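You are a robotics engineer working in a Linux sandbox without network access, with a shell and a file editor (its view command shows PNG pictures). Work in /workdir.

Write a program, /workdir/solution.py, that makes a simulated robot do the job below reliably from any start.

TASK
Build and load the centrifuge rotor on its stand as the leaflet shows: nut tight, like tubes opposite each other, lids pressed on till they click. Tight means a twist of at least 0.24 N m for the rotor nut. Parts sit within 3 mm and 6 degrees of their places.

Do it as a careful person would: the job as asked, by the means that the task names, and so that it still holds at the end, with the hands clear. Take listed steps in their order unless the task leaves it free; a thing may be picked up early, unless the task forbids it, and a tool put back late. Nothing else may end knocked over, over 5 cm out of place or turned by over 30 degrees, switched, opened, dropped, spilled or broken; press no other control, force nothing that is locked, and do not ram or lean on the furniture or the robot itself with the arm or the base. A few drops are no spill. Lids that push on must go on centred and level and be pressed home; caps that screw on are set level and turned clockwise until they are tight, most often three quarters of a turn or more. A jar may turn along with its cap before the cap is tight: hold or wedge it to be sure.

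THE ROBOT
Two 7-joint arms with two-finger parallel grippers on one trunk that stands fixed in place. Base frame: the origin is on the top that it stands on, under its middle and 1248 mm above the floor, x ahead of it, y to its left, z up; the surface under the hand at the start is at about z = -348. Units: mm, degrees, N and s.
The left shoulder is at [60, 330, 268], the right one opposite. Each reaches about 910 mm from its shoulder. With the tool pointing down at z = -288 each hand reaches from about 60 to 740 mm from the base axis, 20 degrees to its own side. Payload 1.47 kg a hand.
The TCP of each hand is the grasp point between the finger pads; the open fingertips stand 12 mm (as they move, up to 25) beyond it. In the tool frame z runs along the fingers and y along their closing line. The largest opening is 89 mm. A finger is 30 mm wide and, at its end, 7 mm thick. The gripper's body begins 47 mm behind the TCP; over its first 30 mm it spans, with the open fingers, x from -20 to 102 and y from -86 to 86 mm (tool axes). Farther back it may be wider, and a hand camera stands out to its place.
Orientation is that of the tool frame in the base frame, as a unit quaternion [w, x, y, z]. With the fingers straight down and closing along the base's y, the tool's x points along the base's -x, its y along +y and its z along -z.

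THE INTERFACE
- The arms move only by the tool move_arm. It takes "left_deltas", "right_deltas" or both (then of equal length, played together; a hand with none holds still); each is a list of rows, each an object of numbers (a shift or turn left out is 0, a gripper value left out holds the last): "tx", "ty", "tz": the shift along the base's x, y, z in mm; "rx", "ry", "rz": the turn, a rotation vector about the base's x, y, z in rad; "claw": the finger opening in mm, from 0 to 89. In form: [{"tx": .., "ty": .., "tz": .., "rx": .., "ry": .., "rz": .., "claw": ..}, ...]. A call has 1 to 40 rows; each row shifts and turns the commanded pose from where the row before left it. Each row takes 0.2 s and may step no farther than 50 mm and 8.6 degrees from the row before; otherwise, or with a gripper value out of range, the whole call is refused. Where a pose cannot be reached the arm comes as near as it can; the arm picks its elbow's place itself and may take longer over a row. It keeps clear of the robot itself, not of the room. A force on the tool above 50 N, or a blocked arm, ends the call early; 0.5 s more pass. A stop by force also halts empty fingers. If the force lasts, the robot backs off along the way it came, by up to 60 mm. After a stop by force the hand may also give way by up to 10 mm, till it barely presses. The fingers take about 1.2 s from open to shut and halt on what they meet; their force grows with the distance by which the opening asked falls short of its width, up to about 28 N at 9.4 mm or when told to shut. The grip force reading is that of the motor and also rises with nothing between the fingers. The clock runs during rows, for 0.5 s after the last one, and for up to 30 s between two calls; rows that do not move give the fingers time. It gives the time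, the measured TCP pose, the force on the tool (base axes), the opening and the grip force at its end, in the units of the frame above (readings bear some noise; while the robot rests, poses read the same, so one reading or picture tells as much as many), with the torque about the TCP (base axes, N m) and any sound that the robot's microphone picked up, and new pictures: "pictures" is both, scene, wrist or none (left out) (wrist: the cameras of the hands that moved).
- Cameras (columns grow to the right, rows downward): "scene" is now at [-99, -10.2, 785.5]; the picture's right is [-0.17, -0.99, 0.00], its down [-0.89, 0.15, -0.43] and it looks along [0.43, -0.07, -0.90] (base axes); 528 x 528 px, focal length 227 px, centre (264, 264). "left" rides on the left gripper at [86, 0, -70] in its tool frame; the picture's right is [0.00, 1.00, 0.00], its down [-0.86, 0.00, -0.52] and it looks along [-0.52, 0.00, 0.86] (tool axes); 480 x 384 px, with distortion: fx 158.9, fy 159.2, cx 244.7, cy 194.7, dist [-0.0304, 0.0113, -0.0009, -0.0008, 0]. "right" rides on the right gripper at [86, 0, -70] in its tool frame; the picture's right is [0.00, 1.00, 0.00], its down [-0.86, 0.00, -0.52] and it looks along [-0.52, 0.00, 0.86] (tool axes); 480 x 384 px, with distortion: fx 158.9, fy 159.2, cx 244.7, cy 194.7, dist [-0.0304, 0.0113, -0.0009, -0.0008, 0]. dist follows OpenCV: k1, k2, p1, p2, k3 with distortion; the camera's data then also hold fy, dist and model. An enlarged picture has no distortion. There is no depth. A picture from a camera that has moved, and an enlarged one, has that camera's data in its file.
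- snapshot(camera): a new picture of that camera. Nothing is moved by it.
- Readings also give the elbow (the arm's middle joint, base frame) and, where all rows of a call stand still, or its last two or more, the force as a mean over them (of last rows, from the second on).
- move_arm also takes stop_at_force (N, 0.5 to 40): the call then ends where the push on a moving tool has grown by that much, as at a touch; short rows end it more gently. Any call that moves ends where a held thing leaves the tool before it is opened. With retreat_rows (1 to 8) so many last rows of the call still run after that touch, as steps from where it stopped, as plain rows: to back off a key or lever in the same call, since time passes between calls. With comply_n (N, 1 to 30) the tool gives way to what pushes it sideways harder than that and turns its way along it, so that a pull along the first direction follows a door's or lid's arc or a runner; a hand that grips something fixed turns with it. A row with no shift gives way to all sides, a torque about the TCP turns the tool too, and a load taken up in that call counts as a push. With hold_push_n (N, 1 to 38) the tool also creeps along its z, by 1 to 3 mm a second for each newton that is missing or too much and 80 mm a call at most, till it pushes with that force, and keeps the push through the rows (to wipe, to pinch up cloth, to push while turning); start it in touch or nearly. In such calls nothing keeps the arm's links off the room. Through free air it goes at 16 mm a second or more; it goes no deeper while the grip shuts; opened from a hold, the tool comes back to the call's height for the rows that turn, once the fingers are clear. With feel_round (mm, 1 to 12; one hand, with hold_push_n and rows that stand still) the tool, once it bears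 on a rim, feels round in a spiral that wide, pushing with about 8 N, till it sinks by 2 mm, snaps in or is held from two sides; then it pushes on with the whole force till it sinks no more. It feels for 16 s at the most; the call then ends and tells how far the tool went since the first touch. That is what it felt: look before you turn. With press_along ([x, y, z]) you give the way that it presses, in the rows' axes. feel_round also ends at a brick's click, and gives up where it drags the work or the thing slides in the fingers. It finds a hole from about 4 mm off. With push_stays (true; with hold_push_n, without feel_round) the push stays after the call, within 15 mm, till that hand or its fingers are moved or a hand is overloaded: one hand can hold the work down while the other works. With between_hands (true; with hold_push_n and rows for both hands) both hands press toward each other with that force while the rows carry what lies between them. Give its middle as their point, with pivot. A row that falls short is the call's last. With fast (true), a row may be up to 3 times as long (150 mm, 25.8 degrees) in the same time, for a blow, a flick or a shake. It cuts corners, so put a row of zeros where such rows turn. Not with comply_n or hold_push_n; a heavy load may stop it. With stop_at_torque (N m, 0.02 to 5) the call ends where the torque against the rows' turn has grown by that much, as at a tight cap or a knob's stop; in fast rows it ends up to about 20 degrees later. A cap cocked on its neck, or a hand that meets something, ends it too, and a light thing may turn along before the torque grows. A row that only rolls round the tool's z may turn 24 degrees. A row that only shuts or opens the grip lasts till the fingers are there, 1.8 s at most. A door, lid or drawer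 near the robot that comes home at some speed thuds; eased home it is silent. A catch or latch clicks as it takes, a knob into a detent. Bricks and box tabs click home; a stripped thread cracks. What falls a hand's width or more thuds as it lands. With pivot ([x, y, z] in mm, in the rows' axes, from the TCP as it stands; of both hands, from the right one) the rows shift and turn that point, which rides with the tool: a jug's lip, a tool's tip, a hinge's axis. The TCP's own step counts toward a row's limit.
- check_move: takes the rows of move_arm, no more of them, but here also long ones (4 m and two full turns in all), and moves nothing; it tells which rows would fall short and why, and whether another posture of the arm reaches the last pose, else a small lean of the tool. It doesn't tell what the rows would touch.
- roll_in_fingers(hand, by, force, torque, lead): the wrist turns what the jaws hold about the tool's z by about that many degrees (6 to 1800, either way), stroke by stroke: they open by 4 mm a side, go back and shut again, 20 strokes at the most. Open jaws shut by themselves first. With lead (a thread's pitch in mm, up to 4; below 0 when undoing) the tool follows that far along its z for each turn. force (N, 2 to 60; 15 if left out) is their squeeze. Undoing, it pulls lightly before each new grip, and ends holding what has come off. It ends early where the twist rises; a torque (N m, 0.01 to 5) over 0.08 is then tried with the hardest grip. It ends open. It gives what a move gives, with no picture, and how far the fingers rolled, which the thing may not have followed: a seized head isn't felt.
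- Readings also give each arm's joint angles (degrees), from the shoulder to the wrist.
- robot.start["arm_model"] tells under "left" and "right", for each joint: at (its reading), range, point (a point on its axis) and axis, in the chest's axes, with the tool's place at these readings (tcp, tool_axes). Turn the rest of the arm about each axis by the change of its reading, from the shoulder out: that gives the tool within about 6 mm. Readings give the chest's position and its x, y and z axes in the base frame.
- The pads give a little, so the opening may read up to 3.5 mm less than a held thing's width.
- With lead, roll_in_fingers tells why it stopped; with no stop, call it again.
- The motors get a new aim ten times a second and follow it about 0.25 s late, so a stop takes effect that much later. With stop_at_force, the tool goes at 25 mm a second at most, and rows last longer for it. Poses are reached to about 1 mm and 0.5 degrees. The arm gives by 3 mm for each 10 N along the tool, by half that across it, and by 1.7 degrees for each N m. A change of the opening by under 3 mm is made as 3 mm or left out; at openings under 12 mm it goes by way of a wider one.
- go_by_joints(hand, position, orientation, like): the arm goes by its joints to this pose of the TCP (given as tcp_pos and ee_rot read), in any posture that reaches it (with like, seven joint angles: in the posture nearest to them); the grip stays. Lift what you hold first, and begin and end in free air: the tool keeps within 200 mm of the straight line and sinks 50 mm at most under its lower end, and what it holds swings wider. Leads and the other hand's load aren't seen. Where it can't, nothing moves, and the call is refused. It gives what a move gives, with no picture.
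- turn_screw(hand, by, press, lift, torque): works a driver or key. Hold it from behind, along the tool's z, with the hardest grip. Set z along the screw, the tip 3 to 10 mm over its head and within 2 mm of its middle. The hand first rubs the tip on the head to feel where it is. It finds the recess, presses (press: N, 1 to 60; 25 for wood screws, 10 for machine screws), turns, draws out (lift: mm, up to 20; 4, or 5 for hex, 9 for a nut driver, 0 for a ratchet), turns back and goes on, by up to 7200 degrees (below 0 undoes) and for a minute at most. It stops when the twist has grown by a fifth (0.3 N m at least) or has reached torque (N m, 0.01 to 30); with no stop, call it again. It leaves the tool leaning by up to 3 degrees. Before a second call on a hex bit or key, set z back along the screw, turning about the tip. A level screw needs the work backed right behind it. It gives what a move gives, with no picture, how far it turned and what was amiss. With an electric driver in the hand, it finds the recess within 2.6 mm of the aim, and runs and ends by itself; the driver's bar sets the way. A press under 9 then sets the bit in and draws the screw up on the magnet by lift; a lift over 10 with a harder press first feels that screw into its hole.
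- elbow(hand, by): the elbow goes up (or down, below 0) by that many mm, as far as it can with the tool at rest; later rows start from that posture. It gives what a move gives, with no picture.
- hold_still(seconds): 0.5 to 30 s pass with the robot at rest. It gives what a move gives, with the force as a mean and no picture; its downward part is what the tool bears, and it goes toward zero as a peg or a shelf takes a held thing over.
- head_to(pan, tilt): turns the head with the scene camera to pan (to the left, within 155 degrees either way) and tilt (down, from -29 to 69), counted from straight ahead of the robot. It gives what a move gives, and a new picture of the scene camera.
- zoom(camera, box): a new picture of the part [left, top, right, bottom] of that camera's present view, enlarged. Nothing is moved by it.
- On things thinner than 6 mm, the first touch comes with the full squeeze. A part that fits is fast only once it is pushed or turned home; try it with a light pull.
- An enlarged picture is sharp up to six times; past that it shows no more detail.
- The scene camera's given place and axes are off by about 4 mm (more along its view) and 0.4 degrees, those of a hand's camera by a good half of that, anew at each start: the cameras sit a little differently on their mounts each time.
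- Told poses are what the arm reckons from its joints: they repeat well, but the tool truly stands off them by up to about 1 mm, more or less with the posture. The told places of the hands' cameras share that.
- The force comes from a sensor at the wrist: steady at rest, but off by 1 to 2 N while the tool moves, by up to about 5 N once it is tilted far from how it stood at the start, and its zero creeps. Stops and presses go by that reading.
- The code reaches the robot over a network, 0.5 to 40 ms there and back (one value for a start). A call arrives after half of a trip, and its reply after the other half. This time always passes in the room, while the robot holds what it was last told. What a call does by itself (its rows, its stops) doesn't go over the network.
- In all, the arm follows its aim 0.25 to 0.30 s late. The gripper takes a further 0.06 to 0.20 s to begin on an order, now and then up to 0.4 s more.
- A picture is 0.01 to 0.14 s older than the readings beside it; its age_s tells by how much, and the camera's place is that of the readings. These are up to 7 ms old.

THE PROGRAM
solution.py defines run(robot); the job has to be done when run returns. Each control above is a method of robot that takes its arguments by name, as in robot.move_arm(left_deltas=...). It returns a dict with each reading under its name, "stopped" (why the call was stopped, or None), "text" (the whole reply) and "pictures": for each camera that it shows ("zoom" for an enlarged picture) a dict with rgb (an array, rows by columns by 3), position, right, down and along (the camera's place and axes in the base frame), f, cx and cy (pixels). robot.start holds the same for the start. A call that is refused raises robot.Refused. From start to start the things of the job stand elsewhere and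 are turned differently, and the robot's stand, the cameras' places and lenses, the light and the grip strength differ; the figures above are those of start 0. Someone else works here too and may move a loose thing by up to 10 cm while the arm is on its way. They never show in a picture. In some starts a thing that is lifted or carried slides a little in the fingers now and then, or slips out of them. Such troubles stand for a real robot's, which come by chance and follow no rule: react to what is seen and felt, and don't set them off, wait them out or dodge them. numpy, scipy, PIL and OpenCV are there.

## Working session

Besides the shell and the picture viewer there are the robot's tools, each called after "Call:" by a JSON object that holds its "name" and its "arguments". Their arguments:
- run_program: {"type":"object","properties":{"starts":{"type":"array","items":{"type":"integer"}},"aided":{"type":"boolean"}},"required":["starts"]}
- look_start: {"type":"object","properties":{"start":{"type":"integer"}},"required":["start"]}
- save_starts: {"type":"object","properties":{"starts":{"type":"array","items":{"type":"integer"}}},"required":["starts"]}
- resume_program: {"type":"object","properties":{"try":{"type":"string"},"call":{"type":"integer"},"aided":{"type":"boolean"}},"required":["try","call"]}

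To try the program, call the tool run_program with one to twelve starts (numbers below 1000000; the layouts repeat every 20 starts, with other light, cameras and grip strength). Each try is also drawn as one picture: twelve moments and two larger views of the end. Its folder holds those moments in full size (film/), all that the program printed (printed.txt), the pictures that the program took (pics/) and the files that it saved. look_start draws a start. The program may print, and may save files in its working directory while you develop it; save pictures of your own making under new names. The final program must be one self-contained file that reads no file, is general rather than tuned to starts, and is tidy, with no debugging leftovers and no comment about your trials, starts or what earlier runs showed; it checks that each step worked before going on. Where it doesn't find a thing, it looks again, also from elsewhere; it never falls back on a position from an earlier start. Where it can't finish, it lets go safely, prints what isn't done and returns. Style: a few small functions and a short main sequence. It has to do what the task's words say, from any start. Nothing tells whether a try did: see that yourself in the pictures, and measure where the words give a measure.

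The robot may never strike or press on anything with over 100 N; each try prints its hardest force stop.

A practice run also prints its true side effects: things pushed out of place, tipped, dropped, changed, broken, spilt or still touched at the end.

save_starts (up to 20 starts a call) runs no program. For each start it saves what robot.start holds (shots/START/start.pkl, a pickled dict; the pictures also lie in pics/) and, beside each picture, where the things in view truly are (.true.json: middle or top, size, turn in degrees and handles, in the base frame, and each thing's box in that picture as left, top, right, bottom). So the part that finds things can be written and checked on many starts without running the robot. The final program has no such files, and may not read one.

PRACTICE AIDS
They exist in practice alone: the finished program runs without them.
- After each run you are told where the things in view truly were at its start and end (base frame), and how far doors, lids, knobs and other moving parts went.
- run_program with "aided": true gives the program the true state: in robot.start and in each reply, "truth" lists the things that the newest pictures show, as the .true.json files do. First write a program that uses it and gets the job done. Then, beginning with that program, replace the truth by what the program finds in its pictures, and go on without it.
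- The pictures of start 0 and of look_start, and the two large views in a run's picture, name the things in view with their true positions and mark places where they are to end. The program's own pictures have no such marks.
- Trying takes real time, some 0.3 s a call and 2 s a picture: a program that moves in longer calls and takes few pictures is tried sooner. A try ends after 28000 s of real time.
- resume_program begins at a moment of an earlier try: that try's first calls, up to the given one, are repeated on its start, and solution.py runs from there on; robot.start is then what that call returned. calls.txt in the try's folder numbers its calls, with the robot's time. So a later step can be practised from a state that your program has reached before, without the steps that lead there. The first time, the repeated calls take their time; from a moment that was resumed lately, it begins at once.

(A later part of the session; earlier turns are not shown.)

```bash
cd /workdir && cat src/e_bench.py src/f_job.py
```

```text
# ---------------------------------------------------------------- finding things

SHELF_RISE = 348
STAND_VIEWS = ((0, 0, 190), (-85, 0, 210), (85, 0, 210), (40, -18, 200), (-40, 18, 230))


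def stand_guesses(view, levels):
    guesses = [spot for level in levels for spot in view.spots(STAND, level)]
    return sorted(guesses, key=lambda spot: -spot.rating)


def find_stand(robot):
    """The stand as the head camera sees it, and the picture in which it was found."""
    pan, tilt = robot.start["head pan, tilt"]
    for aside in (0, 25, -25):
        reply = robot.head_to(pan=pan + aside, tilt=tilt) if aside else robot.start
        picture = reply["pictures"]["scene"]
        scene, tried = View(picture), []
        for guess in stand_guesses(scene, range(-500, 150, 50)):
            pixel = scene.project(guess.middle())
            if len(tried) < 6 and all(np.linalg.norm(pixel - other) > 20 for other in tried):
                tried.append(pixel)
                box = zoom_box(scene.pose, (scene.f, *scene.centre), scene.size, guess.middle(), 190)
                view = View(robot.zoom(camera="scene", box=box)["pictures"]["zoom"])
                for closer in stand_guesses(view, range(-500, 150, 25))[:3]:
                    pivot = at(view.pose, closer.pose[:3, 3])
                    pose = view.fit(STAND, closer.pose, (10, 10, 90, 0, 0, 0), pivot)
                    stand = view.rated(STAND, view.fit(STAND, pose, (3, 3, 25, 0, 0, 0), pivot))
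                    if stand.rating > 0.4:
                        return stand.pose, scene
    raise Setback("the stand is not to be seen")


def find_room(scene, stand):
    """Finds the shelf's edge: the step from shade to light on the way from the stand to the shelf."""
    x, y, bench = stand[:3, 3]
    free_side = 1 if bench < -SHELF_RISE / 2 else -1
    xs, ys = x - free_side * np.arange(100, 480, 2), y + np.arange(-300, 300, 4)
    strip = np.dstack([*np.meshgrid(xs, ys), np.full((len(ys), len(xs)), bench + SHELF_RISE)])
    light = np.log(sample(scene.tone, scene.project(strip)).mean(2) + 12)
    edge = xs[1 + (light[:, 2:] - light[:, :-2]).clip(-0.06, 0.06).mean(0).argmax()]
    columns = [(60, 330, 55, 330), (60, -330, 55, 330), (0, 0, 45, 900)]
    return Room(bench, edge, free_side, bench + SHELF_RISE + 3, columns)


def calibrate(arm, stand):
    """Finds the stand as this arm reckons, and how the hand camera really sits, from several sides."""
    view = arm.inspect(stand[:3, 3] + 50 * Z, 140, 330, (0, 45, -45, 90, -90, 180))
    stand = view.fit(STAND, stand, (20, 20, 25, 0, 0, 0))
    views = []
    for yaw, lean, distance in STAND_VIEWS:
        try:
            views.append(arm.inspect(stand[:3, 3] + 80 * Z, 65, distance, yaw + np.array([0, 20, -20, 180]), lean))
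        except Setback:
            continue
    places = [view.fit(STAND, stand, (9, 9, 9, 0, 0, 0)) for view in views]
    yaw = max(range(0, 90, 3), key=lambda a: sum(v.support(STAND, p @ turn(Z, a))[0] for v, p in zip(views, places)))
    matches = []
    for view, place in zip(views, places):
        pose = view.fit(STAND, place @ turn(Z, yaw), (3, 3, 3, 0.4, 0.4, 3))
        points, pixels, normals = view.edges(STAND, pose)
        offsets, trust = view.offsets(pixels, normals)
        if view.support(STAND, pose)[0] > LIKELY:
            matches.append((view, apply(inverse(pose), points), pixels + offsets[:, None] * normals, normals, trust))
    if len(matches) < 3:
        raise Setback(f"the {arm.side} hand camera doesn't see the stand well")

    def solution(values):
        return twist(values[:6]), shift(*values[6:9]) @ stand @ turn(Z, yaw + values[9])

    def misfit(values):
        correction, pose = solution(values)
        errors = [values / (3, 3, 3, 0.3, 0.3, 0.3, 9, 9, 9, 5)]
        for view, points, pixels, normals, trust in matches:
            view.pose = view.told @ correction
            errors.append(trust * ((view.project(apply(pose, points)) - pixels) * normals).sum(1))
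        return np.concatenate(errors)

    rough = least_squares(misfit, np.zeros(10), loss="soft_l1").x
    arm.correction, arm.stand = solution(least_squares(misfit, rough, loss="cauchy").x)


class Workplace:
    """The two arms and what they have seen on the bench."""

    def __init__(self, robot):
        self.arms = [Arm(robot, side) for side in ("left", "right")]
        self.loose, self.built, self.rack, self.tried = [], [], [], []
        self.stand, scene = find_stand(robot)
        self.room = find_room(scene, self.stand)
        for arm in self.arms:
            arm.room = self.room
        for arm in self.arms:
            calibrate(self.use(arm), self.stand)
            scene.pose = shift(*(arm.stand - self.stand)[:3, 3]) @ scene.pose
            self.stand = arm.stand
            vars(self.room).update(vars(find_room(scene, self.stand)))

    def use(self, arm):
        for other in self.arms:
            if other is not arm:
                other.park()
        return arm

    def missing(self, shape):
        """How many parts of the shape are not on the rotor yet."""
        return KIT[shape] - sum(step.shape is shape for step in self.built)

    def on_bench(self, shape, pose):
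        return at(pose, [*pose[:2, 3], self.room.bench + (RACK_FLOOR if shape is SLIM_TUBE else 0)])

    def observe(self, view):
        """Brings the list of loose parts up to date with a picture."""
        kept = []
        spots = [spot for shape in KIT if self.missing(shape)
                 for spot in view.spots(shape, self.on_bench(shape, self.stand)[2, 3])
                 if apart(spot.pose, self.stand) > STAND.radius + 10 and self.room.depth(spot.pose) > 10]
        for part in sorted((view.settle(spot.shape, spot.pose) for spot in spots), key=lambda part: -part.rating):
            if part.rating > LIKELY and not any(view.covers(other, part) for other in kept):
                kept.append(part)
        self.loose = [part for part in self.loose if not view.refutes(part, self.loose)]
        for part in kept:
            rivals = [other for other in self.loose if apart(other.pose, part.pose) < 30]
            if all(other.rating < part.rating for other in rivals):
                self.loose = [other for other in self.loose if other not in rivals] + [part]

    def known(self, shape):
        """The likeliest loose parts of the shape."""
        parts = sorted((part for part in self.loose if part.shape is shape), key=lambda part: -part.rating)
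        return parts[:self.missing(shape)]

    def survey(self, depths=(400, 170), sides=(170, 440), turned=0):
        """Looks over the bench with both hand cameras, at these distances from the shelf and the stand."""
        for arm in self.arms[::-1]:
            self.use(arm)
            for depth, side in product(depths, sides):
                point = (self.room.edge + self.room.free_side * (depth + 60), self.stand[1, 3] + arm.sign * side,
                         self.room.bench + 50)
                turns = turned + arm.sign * np.array([0, 45, -45, 90, -90, 180])
                try:
                    self.observe(arm.inspect(np.array(point), 230, 350, turns, 15, (0, -75)))
                except Setback:
                    continue

    def note_rack(self):
        """The rack runs along the line through the slim tubes."""
        tubes = [part.pose[:2, 3] for part in self.known(SLIM_TUBE)]
        if len(tubes) == 2:
            places = np.linspace(-0.6, 1.6, 12)[:, None] * (tubes[1] - tubes[0]) + tubes[0]
            self.rack = [(x, y, 28, self.room.bench + 60) for x, y in places]

    def furnishings(self):
        """Posts where the rack and the leaning leaflet may be."""
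        room = self.room
        return self.rack + [(room.edge + room.free_side * depth, self.stand[1, 3] + y, 22, room.bench + top)
                            for depth, top in ((105, 50), (65, 110), (25, 170)) for y in range(-240, 241, 30)]

    def obstacles(self, but):
        """Posts that cover the rotor and the loose parts, but for one."""
        parts = [Part(STAND, self.stand), *(Part(step.shape, self.stand @ step.seat) for step in self.built)]
        parts += [part for shape in KIT for part in self.known(shape) if apart(part.pose, but.pose) > 15]
        return [post for part in parts for post in part.posts()]


# ---------------------------------------------------------------- the job

HOVER = 178
NUT_TORQUE = 0.35
NUT_PITCH = 1.25


@dataclass(eq=False)
class Step:
    """A part to be put on an earlier one (or the stand), at `offset` in that one's frame.

    `proud` is how far above its place it comes to rest before it is screwed or pressed home.
    """
    shape: Shape
    base: "Step"
    offset: np.ndarray
    proud: float = 0

    def __post_init__(self):
        self.seat = (self.base.seat if self.base else np.eye(4)) @ self.offset


def leaflet():
    stand = Step(STAND, None, np.eye(4))
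    yoke, nut = Step(YOKE, stand, shift(z=84)), Step(NUT, stand, shift(z=112), proud=7.5)
    buckets = [Step(BUCKET, yoke, turn(Z, 90 * i) @ shift(71.5, 0, -54)) for i in (0, 2, 1, 3)]
    adapters = [Step(shape, bucket, shift(z=4))
                for shape, bucket in zip(2 * [SLIM_ADAPTER] + 2 * [WIDE_ADAPTER], buckets)]
    tubes = [Step(shape, adapter, shift(z=5)) for shape, adapter in zip(2 * [SLIM_TUBE] + 2 * [WIDE_TUBE], adapters)]
    lids = [Step(LID, bucket, shift(z=82), proud=3) for bucket in buckets]
    return [yoke, nut, *buckets, *adapters, *tubes, *lids]


def aligned(goal, pose, symmetry):
    """`goal`, turned about its axis as near to `pose` as the symmetry allows."""
    local = inverse(goal) @ pose
    yaw = np.degrees(np.arctan2(local[1, 0] - local[0, 1], local[0, 0] + local[1, 1]))
    return goal @ turn(Z, round(yaw / symmetry) * symmetry if symmetry else yaw)


def grips(shape):
    """Tool poses in the part's frame, by yaw and lean, and how much each is disliked."""
    yaws, leans = np.arange(0, 360, 90 if shape is YOKE else 15), np.array([0, 10, -10, 20, -20])
    heights = shape.hold + finger_reach(shape.width) * np.cos(np.radians(leans)) + 15 * np.sin(np.radians(abs(leans)))
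    poses = [[at(pointing_down(yaw, lean), height * Z) for lean, height in zip(leans, heights)] for yaw in yaws]
    trunnions_hidden = (shape is BUCKET) * 3 * np.cos(np.radians(yaws[:, None])) ** 2
    return np.array(poses), abs(leans) / 3 + trunnions_hidden


def hand_gaps(place, tools, opening, posts):
    hand = hand_spheres(opening)
    centres = hand[:, :3] @ np.swapaxes(tools[..., :3, :3], -1, -2) + tools[..., None, :3, 3]
    near = [post for post in posts if np.linalg.norm(post[:2] - centres.reshape(-1, 3)[0, :2]) < 300]
    return place.room.gaps(centres, hand[:, 3], near)[1:].min(0, initial=50)


def choose_grip(place, step, part):
    """The cost, arm and grip (tool pose in the part's frame) that suit both the part's place and its seat."""
    poses, dislike = grips(part.shape)
    opening = part.shape.width + 16
    gaps = hand_gaps(place, part.pose @ poses, opening, place.obstacles(part))
    loose_gaps = hand_gaps(place, part.pose @ poses, opening, place.furnishings())
    dislike = dislike + ((14 - gaps).clip(0) / 2) ** 2 + ((10 - loose_gaps).clip(0, 25) / 4) ** 2
    period = int(len(poses) * part.shape.symmetry / 360) or 1
    choices = []
    for arm in place.arms:
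        take, put = (arm.postures((pose @ poses).reshape(-1, 4, 4))[1].min(1).reshape(poses.shape[:2])
                     for pose in (part.pose, arm.stand @ step.seat))
        put = np.min([np.roll(put, by, 0) for by in range(0, len(poses), period)], 0)
        cost = np.where(gaps > 1, dislike + take + put.clip(max=80), np.inf)
        for tool in (tool for user, tool in place.tried if user is arm and apart(tool, part.pose) < 10):
            cost += 12 * np.exp(-(((part.pose @ poses - tool)[..., :3, :3] / 0.3) ** 2).sum((2, 3)))
        best = np.unravel_index(cost.argmin(), cost.shape)
        choices.append((cost[best], arm, poses[best]))
    return min(choices, key=lambda choice: choice[0])


def locate(place, shape):
    """Where parts of the shape stand; looks over the bench again if none is known."""
    for depths, sides, turned in (((300, 100), (60, 330), 30), ((480, 240, 60), (100, 300, 500), -40)):
        if not place.known(shape):
            place.survey(depths, sides, turned)
    if not place.known(shape):
        raise Setback(f"no {shape.name} is to be seen")
    return place.known(shape)


def fetch(place, step):
    """Picks up a part for the step and returns the arm that holds it."""
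    shape = step.shape
    choices = [(*choose_grip(place, step, part), part) for part in locate(place, shape)]
    cost, arm, grip, part = min(choices, key=lambda choice: choice[0])
    if not np.isfinite(cost):
        raise Setback(f"the {shape.name} is out of reach")
    place.tried.append((arm, part.pose @ grip))
    place.use(arm).claw(shape.width + 16)
    arm.travel(part.pose @ grip, 180 - grip[2, 3])
    place.observe(arm.look(part.middle(), 170))
    if not any(apart(part.pose, other.pose) < 8 for other in place.known(shape)):
        raise Setback(f"the {shape.name} is not where it was")
    arm.glide(shift(z=shape.height - shape.hold + 20) @ part.pose @ grip)
    view = arm.look(part.middle(), shape.radius + 45)
    planned, part = part, view.settle(shape, part.pose)
    part.pose = aligned(part.pose, planned.pose, shape.symmetry)
    place.loose = [other for other in place.loose if apart(other.pose, part.pose) > 20]
    if part.rating > LIKELY and angle(part.pose[:3, 0], planned.pose[:3, 0]) > 6:
        place.loose.append(part)
        raise Setback(f"the {shape.name} is turned")
    if part.rating < LIKELY:
        raise Setback(f"the {shape.name} is not where it was")
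    arm.glide(shift(z=shape.height - shape.hold + 8) @ part.pose @ grip)
    arm.glide(part.pose @ grip, step=5, stop_at_force=6)
    arm.claw(0)
    if abs(arm.opening - shape.width + 1) > 3:
        raise Setback(f"the fingers missed the {shape.name}")
    held = inverse(arm.pose) @ part.pose
    arm.held = Part(shape, shift(y=-held[1, 3]) @ held)
    arm.glide(shift(z=70) @ arm.pose, step=10)
    return arm


def look_at_held(arm):
    """Measures how the part sits between the fingers, where it may have slid."""
    shape, pose = arm.held.shape, arm.pose @ arm.held.pose
    view = arm.look(apply(pose, 0.65 * shape.height * Z), max(shape.radius + 22, 0.7 * shape.height))
    pivot = frame(np.column_stack([np.cross(arm.pose[:3, 1], pose[:3, 2]), arm.pose[:3, 1], pose[:3, 2]]),
                  apply(pose, (shape.hold + 8) * Z))
    spin = 4 * bool(shape.symmetry)
    fits = [view.rated(shape, view.fit(shape, pose, spread, pivot))
            for spread in ((2.5, 2.5, 2, 0.3, 0.7, spin), (5, 2, 12, 0.3, 12, spin))]
    part = fits[1] if fits[1].rating > 1.15 * fits[0].rating else fits[0]
    if part.rating < 0.6 * LIKELY:
        raise Setback(f"the {shape.name} is not seen in the hand")
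    arm.held = Part(shape, inverse(arm.pose) @ part.pose)


def look_at_built(place, arm, step, spread):
    """Measures a part of the rotor."""
    pose = arm.stand @ step.seat
    view = arm.look(apply(pose, 0.8 * step.shape.height * Z), step.shape.radius + 30)
    view.blockers += [(arm.stand @ other.seat, other.shape.solids) for other in place.built if other is not step]
    if arm.held:
        view.blockers.append((arm.pose @ arm.held.pose, [*arm.held.shape.solids, *arm.held.shape.clear]))
    pose = view.fit(step.shape, pose, (*spread, 0, 0, 2 * bool(step.shape.symmetry)))
    return Part(step.shape, pose, view.support(step.shape, pose)[0])


def hover(place, arm, step):
    """Carries the part to above its seat and returns its goal as the hand camera sees it."""
    seat, shape = arm.stand @ step.seat, step.shape
    tools = [seat @ turn(Z, yaw) @ inverse(arm.held.pose) for yaw in range(0, 360, shape.symmetry or 15)]
    tool = arm.easiest(tools)
    back = -35 * np.cross(tool[:3, 1], -Z)
    arm.travel(shift(*back[:2]) @ tool, HOVER - step.seat[2, 3])
    look_at_held(arm)
    base = look_at_built(place, arm, step.base, (4, 4, 0.7))
    if base.rating < LIKELY:
        raise Setback(f"the {step.base.shape.name} is not seen in its place")
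    return aligned(base.pose @ step.offset, arm.pose @ arm.held.pose, shape.symmetry)


def lower(arm, step, goal):
    """Lowers the part till it bears and returns how far above its resting place that is."""
    tool = goal @ inverse(arm.held.pose)
    entry = step.base.shape.height - step.offset[2, 3]
    arm.glide(shift(z=HOVER - step.seat[2, 3]) @ tool)
    for height in (entry + 12, entry + 4, step.proud - 6):
        if arm.move(shift(z=height) @ tool, step=5, stop_at_force=8):
            break
    if step.shape is BUCKET and 2 < arm.pose[2, 3] - tool[2, 3] < 7:
        arm.move(shift(z=-6) @ tool, step=3, stop_at_force=16)
    return arm.pose[2, 3] - tool[2, 3] - step.proud


def tighten(arm):
    for _ in range(6):
        reply = arm.note(arm.robot.roll_in_fingers(hand=arm.side, by=1080, torque=NUT_TORQUE, lead=NUT_PITCH))
        if "rose to the torque asked for" in reply["text"]:
            return
    raise Setback("the nut doesn't come tight")


def press_lid(arm, goal):
    """Pushes the lid till it clicks: first as it is held, then harder with the shut fingers on its top."""
    if "snap" in arm.rows([{}] * 10, hold_push_n=20, press_along=[0, 0, -1])["text"]:
        return
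    release(arm, LID)
    arm.claw(20)
    top = at(arm.pose, apply(goal, (LID.height + finger_reach(20)) * Z))
    arm.glide(shift(z=15) @ top)
    arm.move(top, step=3, stop_at_force=5)
    if "snap" not in arm.rows([{}] * 20, hold_push_n=38, press_along=[0, 0, -1])["text"]:
        raise Setback("the lid doesn't click")


def release(arm, shape):
    arm.claw(shape.width + 14)
    arm.held = None
    arm.glide(shift(z=shape.height - shape.hold + 25) @ arm.pose, step=15)


def mount(place, arm, step):
    """Puts the held part in its seat and checks that it sits there."""
    for _ in range(4):
        goal = hover(place, arm, step)
        if abs(lower(arm, step, goal)) < 3:
            break
    else:
        raise Setback(f"the {step.shape.name} doesn't go in")
    if step.shape is NUT:
        tighten(arm)
    if step.shape is LID:
        press_lid(arm, goal)
    release(arm, step.shape)
    arm.claw(OPEN)
    seen = look_at_built(place, arm, step, (4, 4, 6))
    step.seat = inverse(arm.stand) @ seen.pose
    place.built.append(step)


def complete(place, step):
    for _ in range(4):
        try:
            return mount(place, fetch(place, step), step)
        except Setback as setback:
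            trouble = setback
            if any(arm.held for arm in place.arms):
                raise
            for arm in place.arms:
                arm.move(shift(z=max(place.room.bench + 170 - arm.pose[2, 3], 0)) @ arm.pose)
    raise trouble


def run(robot):
    place = Workplace(robot)
    place.survey()
    place.note_rack()
    for step in leaflet():
        complete(place, step)
    for arm in place.arms:
        arm.park()
```

```bash
cd /workdir && for f in dev/*.py dl.py show.py slides.py t_sim.py t_held.py; do echo "=== $f"; cat $f; done; ls runs; nproc; free -g
```

```text
=== dev/collect.py
def run(robot):
    robot=Rec(robot); th=robot.start['truth']; S=[t for t in th if 'stand' in t['name']][0]; T=S['foot_top_z'][0]; S=np.array([*S['centre'][:2],T])
    cols=[(60,330,55,330),(60,-330,55,330),(0,0,45,900)]
    room=Room(T,512,-1,400,cols) if T>-100 else Room(T,187 if S[0]>518 else 137,1,0,cols)
    arms=[Arm(robot,s) for s in ('left','right')]; out=0 if room.free_side>0 else 180
    p=robot.start['pictures']['scene']; robot.tag='scene'
    robot.zoom(camera='scene',box=zoom_box(camera_pose(p),(p['f'],p['cx'],p['cy']),np.array([528,528]),S+40*Z,150))
    for a in arms: a.room=room
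    def park(a):
        sg=1 if a.side=='left' else -1
        a.travel(at(pointing_down(out+(0 if out==0 else -sg*90)),[room.edge+room.free_side*(300 if out==0 else 170),sg*(480 if out==0 else 520),T+380]))
    for a in arms: park(a)
    for a in arms:
        sg=1 if a.side=='left' else -1
        for k,(yaw,lean,d,off) in enumerate([(0,0,190,(0,0)),(-85,0,210,(0,0)),(85,0,210,(0,0)),(40,-18,200,(0,0)),(-40,18,230,(0,0)),(0,0,300,(0,0)),(20,0,190,(-55,0)),(-20,0,200,(0,90)),(-20,0,200,(0,-90))]):
            try:
                P=a.aim(S+90*Z,d,[out+yaw,out+yaw+20,out+yaw-20,out+yaw+180],lean); P=shift(*(pointing_down(out+yaw)[:3,:2]@off))@P
                a.travel(P); a.move(P); a.rows([{}]); robot.tag='cal'; a.look(S+95*Z,50 if k else 110)
            except Setback as e: print(k,e)
        for dx,dy in ((400,170),(400,440),(170,440),(170,170)):
            try:
                X_=np.array([room.edge+room.free_side*dx,S[1]+sg*dy,T+50])
                P=a.aim(X_,350,[out,out+sg*45,out-sg*45,out+sg*90,out-sg*90,out+180],15); a.travel(P); a.move(P); robot.tag='survey'; a.look(apply(P@a.mount,[0,-75,350]),230)
            except Setback as e: print(dx,dy,e)
        mine=[t for t in th if (t['centre'][1]-S[1])*sg>50 and abs(t['centre'][0]-room.edge)>90]
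        seen=[]
        for t in mine:
            if seen.count(t['name'])>=(4 if 'rotor bucket' in t['name'] else 1): continue
            seen.append(t['name'])
            try:
                Ps=[at(pointing_down(out+y),[*t['centre'][:2],T+175]) for y in np.random.uniform(-90,90,5)]
                P=Ps[np.argmin(a.postures(Ps)[1].min(1))]
                a.travel(P); a.move(P); robot.tag='close'; a.look(np.array(t['centre']),100)
            except Setback as e: print(t['name'],e)
        park(a)
    print('real',_tm.time()-robot.t0)
=== dev/ondrop.py

_c2=complete
def complete(place,step):
    if step.base.shape is not STAND and step.base not in place.built: return
    try: _c2(place,step)
    except Setback as e:
        _print('failed',_steps.index(step),str(e)[:80])
        for arm in place.arms:
            if arm.held and 'left the tool' in str(e):
                P=arm.pose@arm.held.pose; print('DROP',arm.held.shape.name,_f(P)); arm.held=None; arm.claw(OPEN); _R[0].tag='drop'
                for yaw in (0,90,-90,180):
                    try: arm.inspect(np.r_[max(P[0,3],280),P[1,3],place.room.bench+20],230,350,yaw+np.array([0,20,-20]),15,(0,-75))
                    except Setback: pass
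            elif arm.held: raise
=== dev/rec.py
import pickle as _pk, time as _tm
class Rec:
    """dev: records pictures + truth."""
    def __init__(s, robot):
        s.r=robot; s.Refused=robot.Refused; s.start=robot.start; s.log=[]; s.tag=''; s.state={}; s.n=0; s.t0=_tm.time(); s.seen=[]
    def __getattr__(s, name):
        f=getattr(s.r,name)
        def call(**k):
            try: r=f(**k)
            except s.Refused as e: print(f'#{s.n} refused',name,e); raise
            s.n+=1
            s.state.update({a:b for a,b in r.items() if a.startswith(('left_','right_','time'))})
            with open('state.txt','a') as o: o.write(f"{s.n} {name} {s.tag} {r.get('time')} "+' '.join(str(r.get(a+b)) for a in ('left','right') for b in ('_tcp_pos','_width','_finger_force','_ft_force'))+'\n')
            odd=[l for l in r['text'].split('\n') if name!='zoom' and not l.startswith(('left','right','chest','head','time','hardest','stops')) and 'as much as was asked' not in l and l.strip()]
            if odd: print(f'#{s.n}   {name}:',' | '.join(odd)[:400])
            for cam,p in (r.get('pictures') or {}).items():
                p=dict(p); p['rgb']=cv2.imencode('.png',p['rgb'])[1]
                with open('rec.pkl','ab') as o: _pk.dump(dict(n=s.n,tag=s.tag,cam=k.get('camera',cam),pic=p,truth=r.get('truth'),state=dict(s.state)),o)
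            return r
        return call
=== dev/resume.py

=== dev/trace.py
np.set_printoptions(suppress=True,precision=2,linewidth=220)
_NAMES={'rotor stand':STAND,'rotor yoke':YOKE,'rotor nut':NUT,'rotor bucket':BUCKET,'slim bore adapter':SLIM_ADAPTER,'wide bore adapter':WIDE_ADAPTER,'slim culture tube':SLIM_TUBE,'wide culture tube':WIDE_TUBE,'bucket lid':LID}
_R=[None]
_print=print
def print(*a):
    with open('log.txt','a') as f: _print(*a,file=f)
def _six(p): return np.r_[p[:3,3],Rotation.from_matrix(p[:3,:3]).as_rotvec(degrees=True)]
def _f(v):
    if isinstance(v,np.ndarray): return str(_six(v)) if v.shape==(4,4) else (str(v) if v.size<8 else '..')
    if isinstance(v,Part): return f'<{v.shape.name} {_six(v.pose)} r{v.rating:.2f}>'
    if isinstance(v,Step): return f'[{v.shape.name}]'
    if isinstance(v,Shape): return v.name
    if isinstance(v,Arm): return v.side
    if isinstance(v,float): return '%.2f'%v
    if isinstance(v,(tuple,list)): return '('+' '.join(_f(x) for x in v)+')'
    if isinstance(v,(int,str)) or v is None: return str(v)
    return ''
def _wrap(owner,name,after=None):
    fn=owner[name] if isinstance(owner,dict) else getattr(owner,name)
    def w(*a,**k):
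        r=_R[0]; old=r.tag; r.tag=name
        try: out=fn(*a,**k)
        finally: r.tag=old
        print(f'#{r.n} {name}',_f(a),'->',_f(out),after(*a) if after else ''); return out
    if isinstance(owner,dict): owner[name]=w
    else: setattr(owner,name,w)
_g=globals()
_wrap(_g,'find_stand'); _wrap(_g,'calibrate',lambda a,s:f'corr {_six(a.correction)} stand {_six(a.stand)} edge {a.room.edge:.1f}')
_wrap(Workplace,'survey',lambda p,*a:'\n   '+'\n   '.join(_f(x)+('' if x in p.known(x.shape) else ' extra') for x in sorted(p.loose,key=lambda x:x.shape.name)))
_wrap(_g,'fetch',lambda p,s:' '.join(f'{_f(a.held)} w{a.opening} q{np.degrees(a.joints).round()}' for a in p.arms if a.held))
_wrap(_g,'look_at_held',lambda a:_f(a.held)); _wrap(_g,'look_at_built',lambda p,a,s,sp:'nominal '+_f(a.stand@s.seat))
_wrap(_g,'lower',lambda a,s,g:f'F{a.force} T{a.torque*100}')
for _n in ('tighten','press_lid'): _wrap(_g,_n)
_si=Setback.__init__
def _sinit(s,*a): print(f'#{_R[0].n} !!',*a); _si(s,*a)
Setback.__init__=_sinit
_run=run
_steps=leaflet()
def leaflet(): return _steps[_RESUME[1]:] if _RESUME else _steps
_complete=complete
def complete(place,step):
    i=_steps.index(step)
    _pk.dump(dict(n=_R[0].n,loose=[(p.shape.name,p.pose,p.rating) for p in place.loose],seats=[s.seat for s in _steps],rack=place.rack,stand=place.stand,room=vars(place.room),
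        arms=[(a.correction,a.stand,a.mount,a.lens,a.size) for a in place.arms],start={k:v for k,v in place.arms[0].robot.start.items()}),open(f'state{i}.pkl','wb'))
    print(f'== step {i} {step.shape.name} at call {_R[0].n}')
    return _complete(place,step)
try: _RESUME
except NameError: _RESUME=None
if _RESUME:
    def _init(s,robot):
        d=_pk.load(open(f'/workdir/{_RESUME[0]}/state{_RESUME[1]}.pkl','rb')); robot.start=d['start']; robot.n=d['n']
        s.arms=[Arm(robot,x) for x in ('left','right')]; now=robot.hold_still(seconds=0.5); s.room=Room(**d['room']); s.stand=d['stand']; s.rack=d['rack']; s.tried=[]
        for a,x in zip(s.arms,d['arms']): a.correction,a.stand,a.mount,a.lens,a.size=x; a.room=s.room; a.note(now)
        names={x.name:x for x in KIT}; s.loose=[Part(names[n],p,r) for n,p,r in d['loose']]; s.built=_steps[:_RESUME[1]]
        for st,seat in zip(_steps,d['seats']): st.seat=seat
        sv=Workplace.survey; s.survey=lambda *a: sv(s,*a) if a else None; s.note_rack=lambda:None
    Workplace.__init__=_init
def run(robot):
    _R[0]=Rec(robot)
    try: _run(_R[0])
    except Exception as e:
        import traceback; print(traceback.format_exc()); _print('CRASH',repr(e)[:200]); raise SystemExit(1)
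    finally: _print('calls',_R[0].n,'real',round(_tm.time()-_R[0].t0),'cpu',round(_tm.process_time()))
=== dl.py
import pickle, numpy as np, cv2, glob
from core import *
from mont import mont
np.set_printoptions(suppress=True,precision=2,linewidth=200)
def recs(d):
    out=[]
    with open(d+'/rec.pkl','rb') as f:
        while True:
            try: r=pickle.load(f)
            except EOFError: break
            r['pic']['rgb']=cv2.imdecode(r['pic']['rgb'],1); out.append(r)
    return out
def draw(pic,view,items,gam=1.3):
    im=(255*(pic['rgb'][:,:,::-1]/255.)**(1/gam)).astype(np.uint8).copy()
    for sh,pose in items:
        _,px,n=view.edges(sh,pose)
        if len(px)==0: continue
        o,t=view.offsets(px,n)
        for p,g in zip(px,t*np.exp(-o**2/2)):
            im[int(round(p[1])),int(round(p[0]))]=(0,255,0) if g>.3 else (0,0,255)
    return im
def toolpose(r):
    s=r['cam']; w,x,y,z=r['state'][s+'_ee_rot']
    return frame(Rotation.from_quat([x,y,z,w]).as_matrix(),r['state'][s+'_tcp_pos'])
SH={'rotor stand':STAND,'rotor yoke':YOKE,'rotor nut':NUT,'rotor bucket':BUCKET,'slim bore adapter':SLIM_ADAPTER,'wide bore adapter':WIDE_ADAPTER,'slim culture tube':SLIM_TUBE,'wide culture tube':WIDE_TUBE,'bucket lid':LID}
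def tpose(t): return at(turn(Z,t['yaw']),[*t['centre'][:2],t['foot_top_z'][0]])
def alltruth(R):
    th={}
    for r in R:
        for t in r['truth'] or []: th[(t['name'],tuple(t['centre']))]=t
    return list(th.values())
import re
def corrections(d):
    out={}
    if glob.glob(d+'/*_cal.npy'): return {s:twist(np.load(f'{d}/{s}_cal.npy')[:6]) for s in ('left','right')}
    for m in re.finditer(r'calibrate \((\w+) .*corr \[(.*?)\]',open(d+'/log.txt').read()): out[m[1]]=twist(np.array(m[2].split(),float))
    return out
def mkview(r,C):
    v=View(r['pic'],C.get(r['cam'],np.eye(4))); v.blockers=[(toolpose(r),finger_solids(r['state'][r['cam']+'_width']))]; return v
=== show.py
"""show.py rundir cols n1 n2-n3 ...: recorded pictures with the printed fits"""
from dl import *
import sys
d=sys.argv[1]; R=recs(d); C=corrections(d) or corrections(open(d+'/solution.py').read().split("_RESUME=('")[1].split("'")[0]); txt=open(d+'/log.txt').read().split('\n')
want=set()
for a in sys.argv[3:]:
    lo,hi=(a.split('-')*2)[:2]; want|=set(range(int(lo),int(hi)+1))
names={s.name:s for s in (*KIT,STAND)}; ims=[]
for r in R:
    if r['n'] in want:
        items=[]
        v=mkview(r,C) if r['cam']!='scene' else View(r['pic'])
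        for l in txt:
            if l.startswith(f"#{r['n']} "):
                for m in re.finditer(r'<([a-z ]+) \[(.*?)\]',l):
                    P=twist(np.array(m[2].split(),float)); items.append((names[m[1]],toolpose(r)@P if 'held' in l else P))
        im=draw(r['pic'],v,items); cv2.putText(im,f"{r['n']} {r['tag']}",(4,14),0,.5,(0,255,255),1); ims.append(im)
        if r['truth'] and r['cam']!='scene':
            T=toolpose(r); t=min(r['truth'],key=lambda t:np.linalg.norm(np.array(t['centre'])-apply(T,[0,0,50]))); print(r['n'],r['tag'],'tcp',T[:3,3],'yaw %.1f'%np.degrees(np.arctan2(T[1,0],T[0,0])),t['name'],t['centre'],t['yaw'],t['tilt'])
mont(ims,int(sys.argv[2]),'view/m.png')
=== slides.py
from dl import *
import sys,os
for d in sys.argv[1:]:
    last=None; f=d+'/log.txt' if os.path.exists(d+'/log.txt') else d+'/printed.txt'
    for l in open(f):
        m=re.search(r'<([a-z ]+) \[(.*?)\]',l)
        if m and (' fetch ' in l or 'look_at_held' in l) and '!!' not in l:
            P=twist(np.array(m[2].split(),float))
            if 'held' in l and last is not None:
                D=inverse(last)@P; rv=Rotation.from_matrix(D[:3,:3]).as_rotvec(degrees=True); dp=P[:3,3]-last[:3,3]
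                if np.abs(dp).max()>2.2 or np.abs(rv).max()>2.2: print(d,l.split()[0],m[1],dp,rv)
            last=P
=== t_sim.py
"""offline: whole motion sequence with a kinematic fake robot"""
from core import *
import core,pickle,json,time,sys
from t_plan import things
from dl import SH,tpose
np.set_printoptions(suppress=True,precision=0,linewidth=200)
class Fake:
    class Refused(Exception): pass
    def __init__(s,n): s.start=pickle.load(open(f'shots/{n}/start.pkl','rb')); s.st=dict(s.start); s.ch={x:Chain(s.start,x) for x in('left','right')}; s.n=0; s.gap=99
    def put(s,side,pose,q):
        x,y,z,w=Rotation.from_matrix(pose[:3,:3]).as_quat(); s.st.update({side+'_ee_rot':[w,x,y,z],side+'_tcp_pos':pose[:3,3].copy(),side+'_joint angles':np.degrees(q),'stopped':None})
        s.gap=min(s.gap,s.arms[side].clearance(q[None])[0]); return dict(s.st)
    def go_by_joints(s,hand,position,orientation,like):
        s.n+=1; w,x,y,z=orientation; return s.put(hand,frame(Rotation.from_quat([x,y,z,w]).as_matrix(),position),np.radians(like))
    def move_arm(s,**k):
        side='left' if 'left_deltas' in k else 'right'; a=s.arms[side]; P=a.pose.copy(); q=a.joints
        for r in k[side+'_deltas']:
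            if 'tx' not in r: continue
            P[:3,3]+=[r['tx'],r['ty'],r['tz']]; P[:3,:3]=Rotation.from_rotvec([r['rx'],r['ry'],r['rz']]).as_matrix()@P[:3,:3]
            (q,),(ok,)=a.chain.solve(P,[q])
            s.put(side,P if ok else a.chain.forward(q[None])[0][0],q)
        return dict(s.st,stopped=None)
for n in map(int,sys.argv[1:]):
    t0=time.time(); rb=Fake(n); th=[t for t in things(n) if t['name'] in SH]; pl=Workplace.__new__(Workplace); pl.arms=[Arm(rb,x) for x in('left','right')]; rb.arms={a.side:a for a in pl.arms}
    pl.stand=tpose([t for t in th if t['name']=='rotor stand'][0]); b=pl.stand[2,3]
    pl.room=Room(b,512 if n==1 else 187 if n==19 else 137,-1 if n==1 else 1,b+351,[(60,330,55,330),(60,-330,55,330),(0,0,45,900)])
    pl.loose=[Part(SH[t['name']],tpose(t),1) for t in th if t['name']!='rotor stand']; pl.built=[]; pl.rack=[]; pl.tried=[]; pl.note_rack()
    for a in pl.arms: a.room=pl.room; a.stand=pl.stand
    out=[]
    for step in leaflet():
        sh=step.shape
        if not pl.known(sh): pl.built.append(step); continue
        cost,arm,grip,part=min([(*choose_grip(pl,step,p),p) for p in pl.known(sh)],key=lambda c:c[0]); rb.gap=99; n0=rb.n; msg=''
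        try:
            pl.use(arm); arm.travel(part.pose@grip,180-grip[2,3]); arm.glide(part.pose@grip); q=np.degrees(arm.joints); arm.held=Part(sh,inverse(grip)); arm.glide(shift(z=70)@arm.pose)
            tools=[arm.stand@step.seat@turn(Z,y)@grip for y in range(0,360,sh.symmetry or 15)]; tool=arm.easiest(tools); arm.travel(tool,HOVER-step.seat[2,3]); arm.glide(tool); arm.glide(shift(z=40)@tool)
        except Setback as e: msg=str(e)
        arm.held=None; lean=angle(grip[:3,2],-Z)
        if msg or cost>8 or rb.gap<15 or (sh is NUT and lean>1): print(f'  {n} {sh.name} {part.pose[:2,3]} {arm.side} cost {cost:.1f} lean {lean:.0f} gap {rb.gap:.0f} legs {rb.n-n0} {q} {msg}')
        pl.loose.remove(part); pl.built.append(step)
    print(n,'legs',rb.n,'cpu %.0f'%(time.time()-t0))
=== t_held.py
from dl import *
import sys
ims=[]
for d in sys.argv[1:]:
    R=recs(d); C=corrections(d); txt=open(d+'/log.txt').read().split('\n')
    for r in R:
        if r['tag']=='look_at_held' and r['n']<255+100*('14' in d):
            T=toolpose(r); t=min(r['truth'],key=lambda t:np.linalg.norm(np.array(t['centre'])-apply(T,[0,0,50])))
            sh=SH[t['name']]; P=tpose(t); v=mkview(r,C)
            L=inverse(T)@P
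            print(d,r['n'],sh.name,'true in tool',L[:3,3],'yaw %.1f'%np.degrees(np.arctan2(L[1,0],L[0,0])),'tilt',t['tilt'],'f %.0f'%v.f,'w',r['state'][r['cam']+'_width'])
            for l in txt:
                if l.startswith(f"#{r['n']} look_at_held"):
                    m=re.search(r'<([a-z ]+) \[(.*?)\]',l); F=twist(np.array(m[2].split(),float)); print('      fit',F[:3,3],'yaw %.1f'%np.degrees(np.arctan2(F[1,0],F[0,0])))
            ims.append(draw(r['pic'],v,[(sh,T@F)]))
mont(ims[:12],4,'view/m.png')
002_start1
003_start1
005_start0
006_start0
007_start0
008_start0
009_start0
010_start0
011_start1
011_start14
012_start0
012_start14
013_start0
013_start14
014_start0
014_start14
014_start16
014_start2
014_start3
014_start9
015_start1
015_start10
015_start11
015_start12
015_start13
015_start15
015_start19
015_start4
015_start5
015_start6
015_start7
015_start8
2
               total        used        free      shared  buff/cache   available
Mem:               3           0           3           0           0           3
Swap:              0           0           0
```

```bash
cd /workdir && for s in 4 5; do grep -n -A12 "== step 1[01] " runs/015_start$s/log.txt | cut -c1-260 | tail -28; echo; done
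```

```text
88:== step 10 slim tube at call 461
89-#477 fetch ( [slim tube]) -> left <slim tube [  -0.67    0.    127.69 -173.57  -46.36   -0.18] r0.00> w21.6 q[-21.  42.   1. 146.   4.  -8.   5.]
90-#485 look_at_held (left) -> None <slim tube [  -0.89   -0.28  128.8  -173.47  -46.33    0.11] r0.00>
91-#486 look_at_built ( left [slim adapter] (4 4 0.70)) -> <slim adapter [ 454.79   43.89 -315.26    0.      0.     -1.46] r0.79> nominal [ 454.33   44.   -315.24    0.      0.     -1.46]
92-#490 lower (left [slim tube] [ 454.79   43.89 -310.26    0.      0.     -1.08]) -> 0.06 F[-0.3  0.5  0.8] T[-2. -2. -2.]
93-#494 look_at_built ( left [slim tube] (4 4 6)) -> <slim tube [ 454.52   44.03 -310.66    0.      0.     -1.46] r0.61> nominal [ 452.73   43.99 -310.37    0.      0.     -1.46]
94:== step 11 slim tube at call 494
95-#509 fetch ( [slim tube]) -> left <slim tube [ -0.32   0.   127.76 127.02 127.38   0.18] r0.00> w21.3 q[-55.  52.  32. 158.  47. -34.  15.]
96-#516 !! the slim tube is not seen in the hand
97-Traceback (most recent call last):
98-  File "solution.py", line 1186, in run
99-    try: _run(_R[0])
100-         ~~~~^^^^^^^
101-  File "solution.py", line 1097, in run
102-    complete(place, step)
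103-    ~~~~~~~~^^^^^^^^^^^^^
104-  File "solution.py", line 1196, in complete
105-    try: _c2(place,step)
106-         ~~~^^^^^^^^^^^^

91:== step 10 slim tube at call 469
92-#485 fetch ( [slim tube]) -> left <slim tube [ -0.34   0.   127.72 178.2   23.74  -0.18] r0.00> w21.2 q[-21.  42.  -1. 146.  -5.  -7.  -2.]
93-#493 look_at_held (left) -> None <slim tube [ -0.69   0.81 128.01 178.22  23.74  -0.42] r0.00>
94-#494 look_at_built ( left [slim adapter] (4 4 0.70)) -> <slim adapter [ 456.97   32.86 -314.79   -0.     -0.     -0.33] r0.86> nominal [ 456.42   33.56 -314.91   -0.     -0.     -0.33]
95-#498 lower (left [slim tube] [ 456.97   32.86 -309.79   -0.     -0.     -0.7 ]) -> 0.38 F[0.7 0.6 0.6] T[-6. 12.  1.]
96-#502 look_at_built ( left [slim tube] (4 4 6)) -> <slim tube [ 456.23   33.2  -309.67   -0.     -0.     -0.33] r0.68> nominal [ 456.26   33.38 -309.86   -0.     -0.     -0.33]
97:== step 11 slim tube at call 502
98-#517 fetch ( [slim tube]) -> left <slim tube [   0.07    0.    127.58 -127.29 -127.11   -0.18] r0.00> w21.6 q[-54.  49.  28. 158.  43. -31.  16.]
99-#524 !! the slim tube is not seen in the hand
100-Traceback (most recent call last):
101-  File "solution.py", line 1186, in run
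102-    try: _run(_R[0])
103-         ~~~~^^^^^^^
104-  File "solution.py", line 1097, in run
105-    complete(place, step)
106-    ~~~~~~~~^^^^^^^^^^^^^
107-  File "solution.py", line 1196, in complete
108-    try: _c2(place,step)
109-         ~~~^^^^^^^^^^^^
```

```bash
cd /workdir && (python3 show.py runs/015_start4 3 485 516 && cp view/m.png view/a.png; python3 show.py runs/015_start5 3 493 524 && cp view/m.png view/b.png; python3 -c "
import cv2,numpy as np
cv2.imwrite('view/m.png',np.vstack([cv2.imread('view/a.png'),cv2.imread('view/b.png')]))"); sed -n '505,517p' runs/015_start4/state.txt
```

```text
485 look_at_held tcp [422.9  29.3 -42.9] yaw 28.8 slim culture tube [421.0, 30.0, -111.0] 95.0 0
516 look_at_held tcp [310.5  82.7 -43.4] yaw -91.1 slim culture tube [310.0, 85.0, -112.0] -85.0 0
493 look_at_held tcp [423.   23.4 -42.9] yaw 14.5 slim culture tube [422.0, 23.0, -111.0] 89.0 0
524 look_at_held tcp [314.   70.  -43.4] yaw -90.6 slim culture tube [313.0, 70.0, -111.0] -91.0 0
505 zoom fetch None None None None None None None None None
506 move_arm fetch 809.7 [266.9, 440.2, -191.0] 37.5 0.1 [-0.5, 0.2, 0.0] [384.7, -499.7, 31.4] 88.8 0.0 [0.5, 0.0, 0.9]
507 move_arm fetch 811.3 [267.9, 440.1, -215.4] 37.5 0.0 [-0.2, 0.5, 0.0] [384.7, -499.6, 31.4] 88.8 0.1 [0.5, 0.0, 0.9]
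508 move_arm fetch 812.9 [266.7, 440.1, -215.1] 21.3 28.4 [-0.3, 0.3, 0.1] [384.7, -499.6, 31.4] 88.8 0.0 [0.5, 0.0, 0.9]
509 move_arm fetch 815.1 [267.1, 439.9, -145.1] 21.3 27.6 [-0.4, 0.4, -0.4] [384.7, -499.6, 31.5] 88.8 0.0 [0.5, -0.1, 0.9]
510 go_by_joints  816.4 [267.3, 439.2, -81.3] 21.3 28.1 [-0.2, 0.5, -0.3] [384.7, -499.7, 31.5] 88.8 0.1 [0.4, 0.0, 0.9]
511 go_by_joints  818.0 [313.3, 439.6, -36.9] 21.3 28.3 [-0.4, 0.6, -0.3] [384.7, -499.6, 31.4] 88.8 0.0 [0.6, 0.1, 0.9]
512 go_by_joints  819.5 [366.5, 262.1, -42.9] 21.3 28.0 [-0.4, 0.3, -0.2] [384.4, -499.8, 31.4] 88.8 0.0 [0.5, 0.0, 0.9]
513 go_by_joints  821.0 [313.3, 82.3, -37.3] 21.3 28.0 [-0.1, 0.5, -0.1] [384.4, -499.7, 31.4] 88.8 0.0 [0.6, 0.0, 0.9]
514 go_by_joints  821.8 [310.3, 82.7, -43.6] 21.3 28.2 [-0.4, 0.6, -0.1] [384.6, -499.4, 31.4] 88.8 0.1 [0.5, 0.1, 0.9]
515 move_arm  822.6 [310.5, 82.7, -43.4] 21.3 28.2 [-0.4, 0.5, -0.1] [384.6, -499.4, 31.4] 88.8 0.0 [0.6, 0.0, 0.8]
516 zoom look_at_held None None None None None None None None None
```

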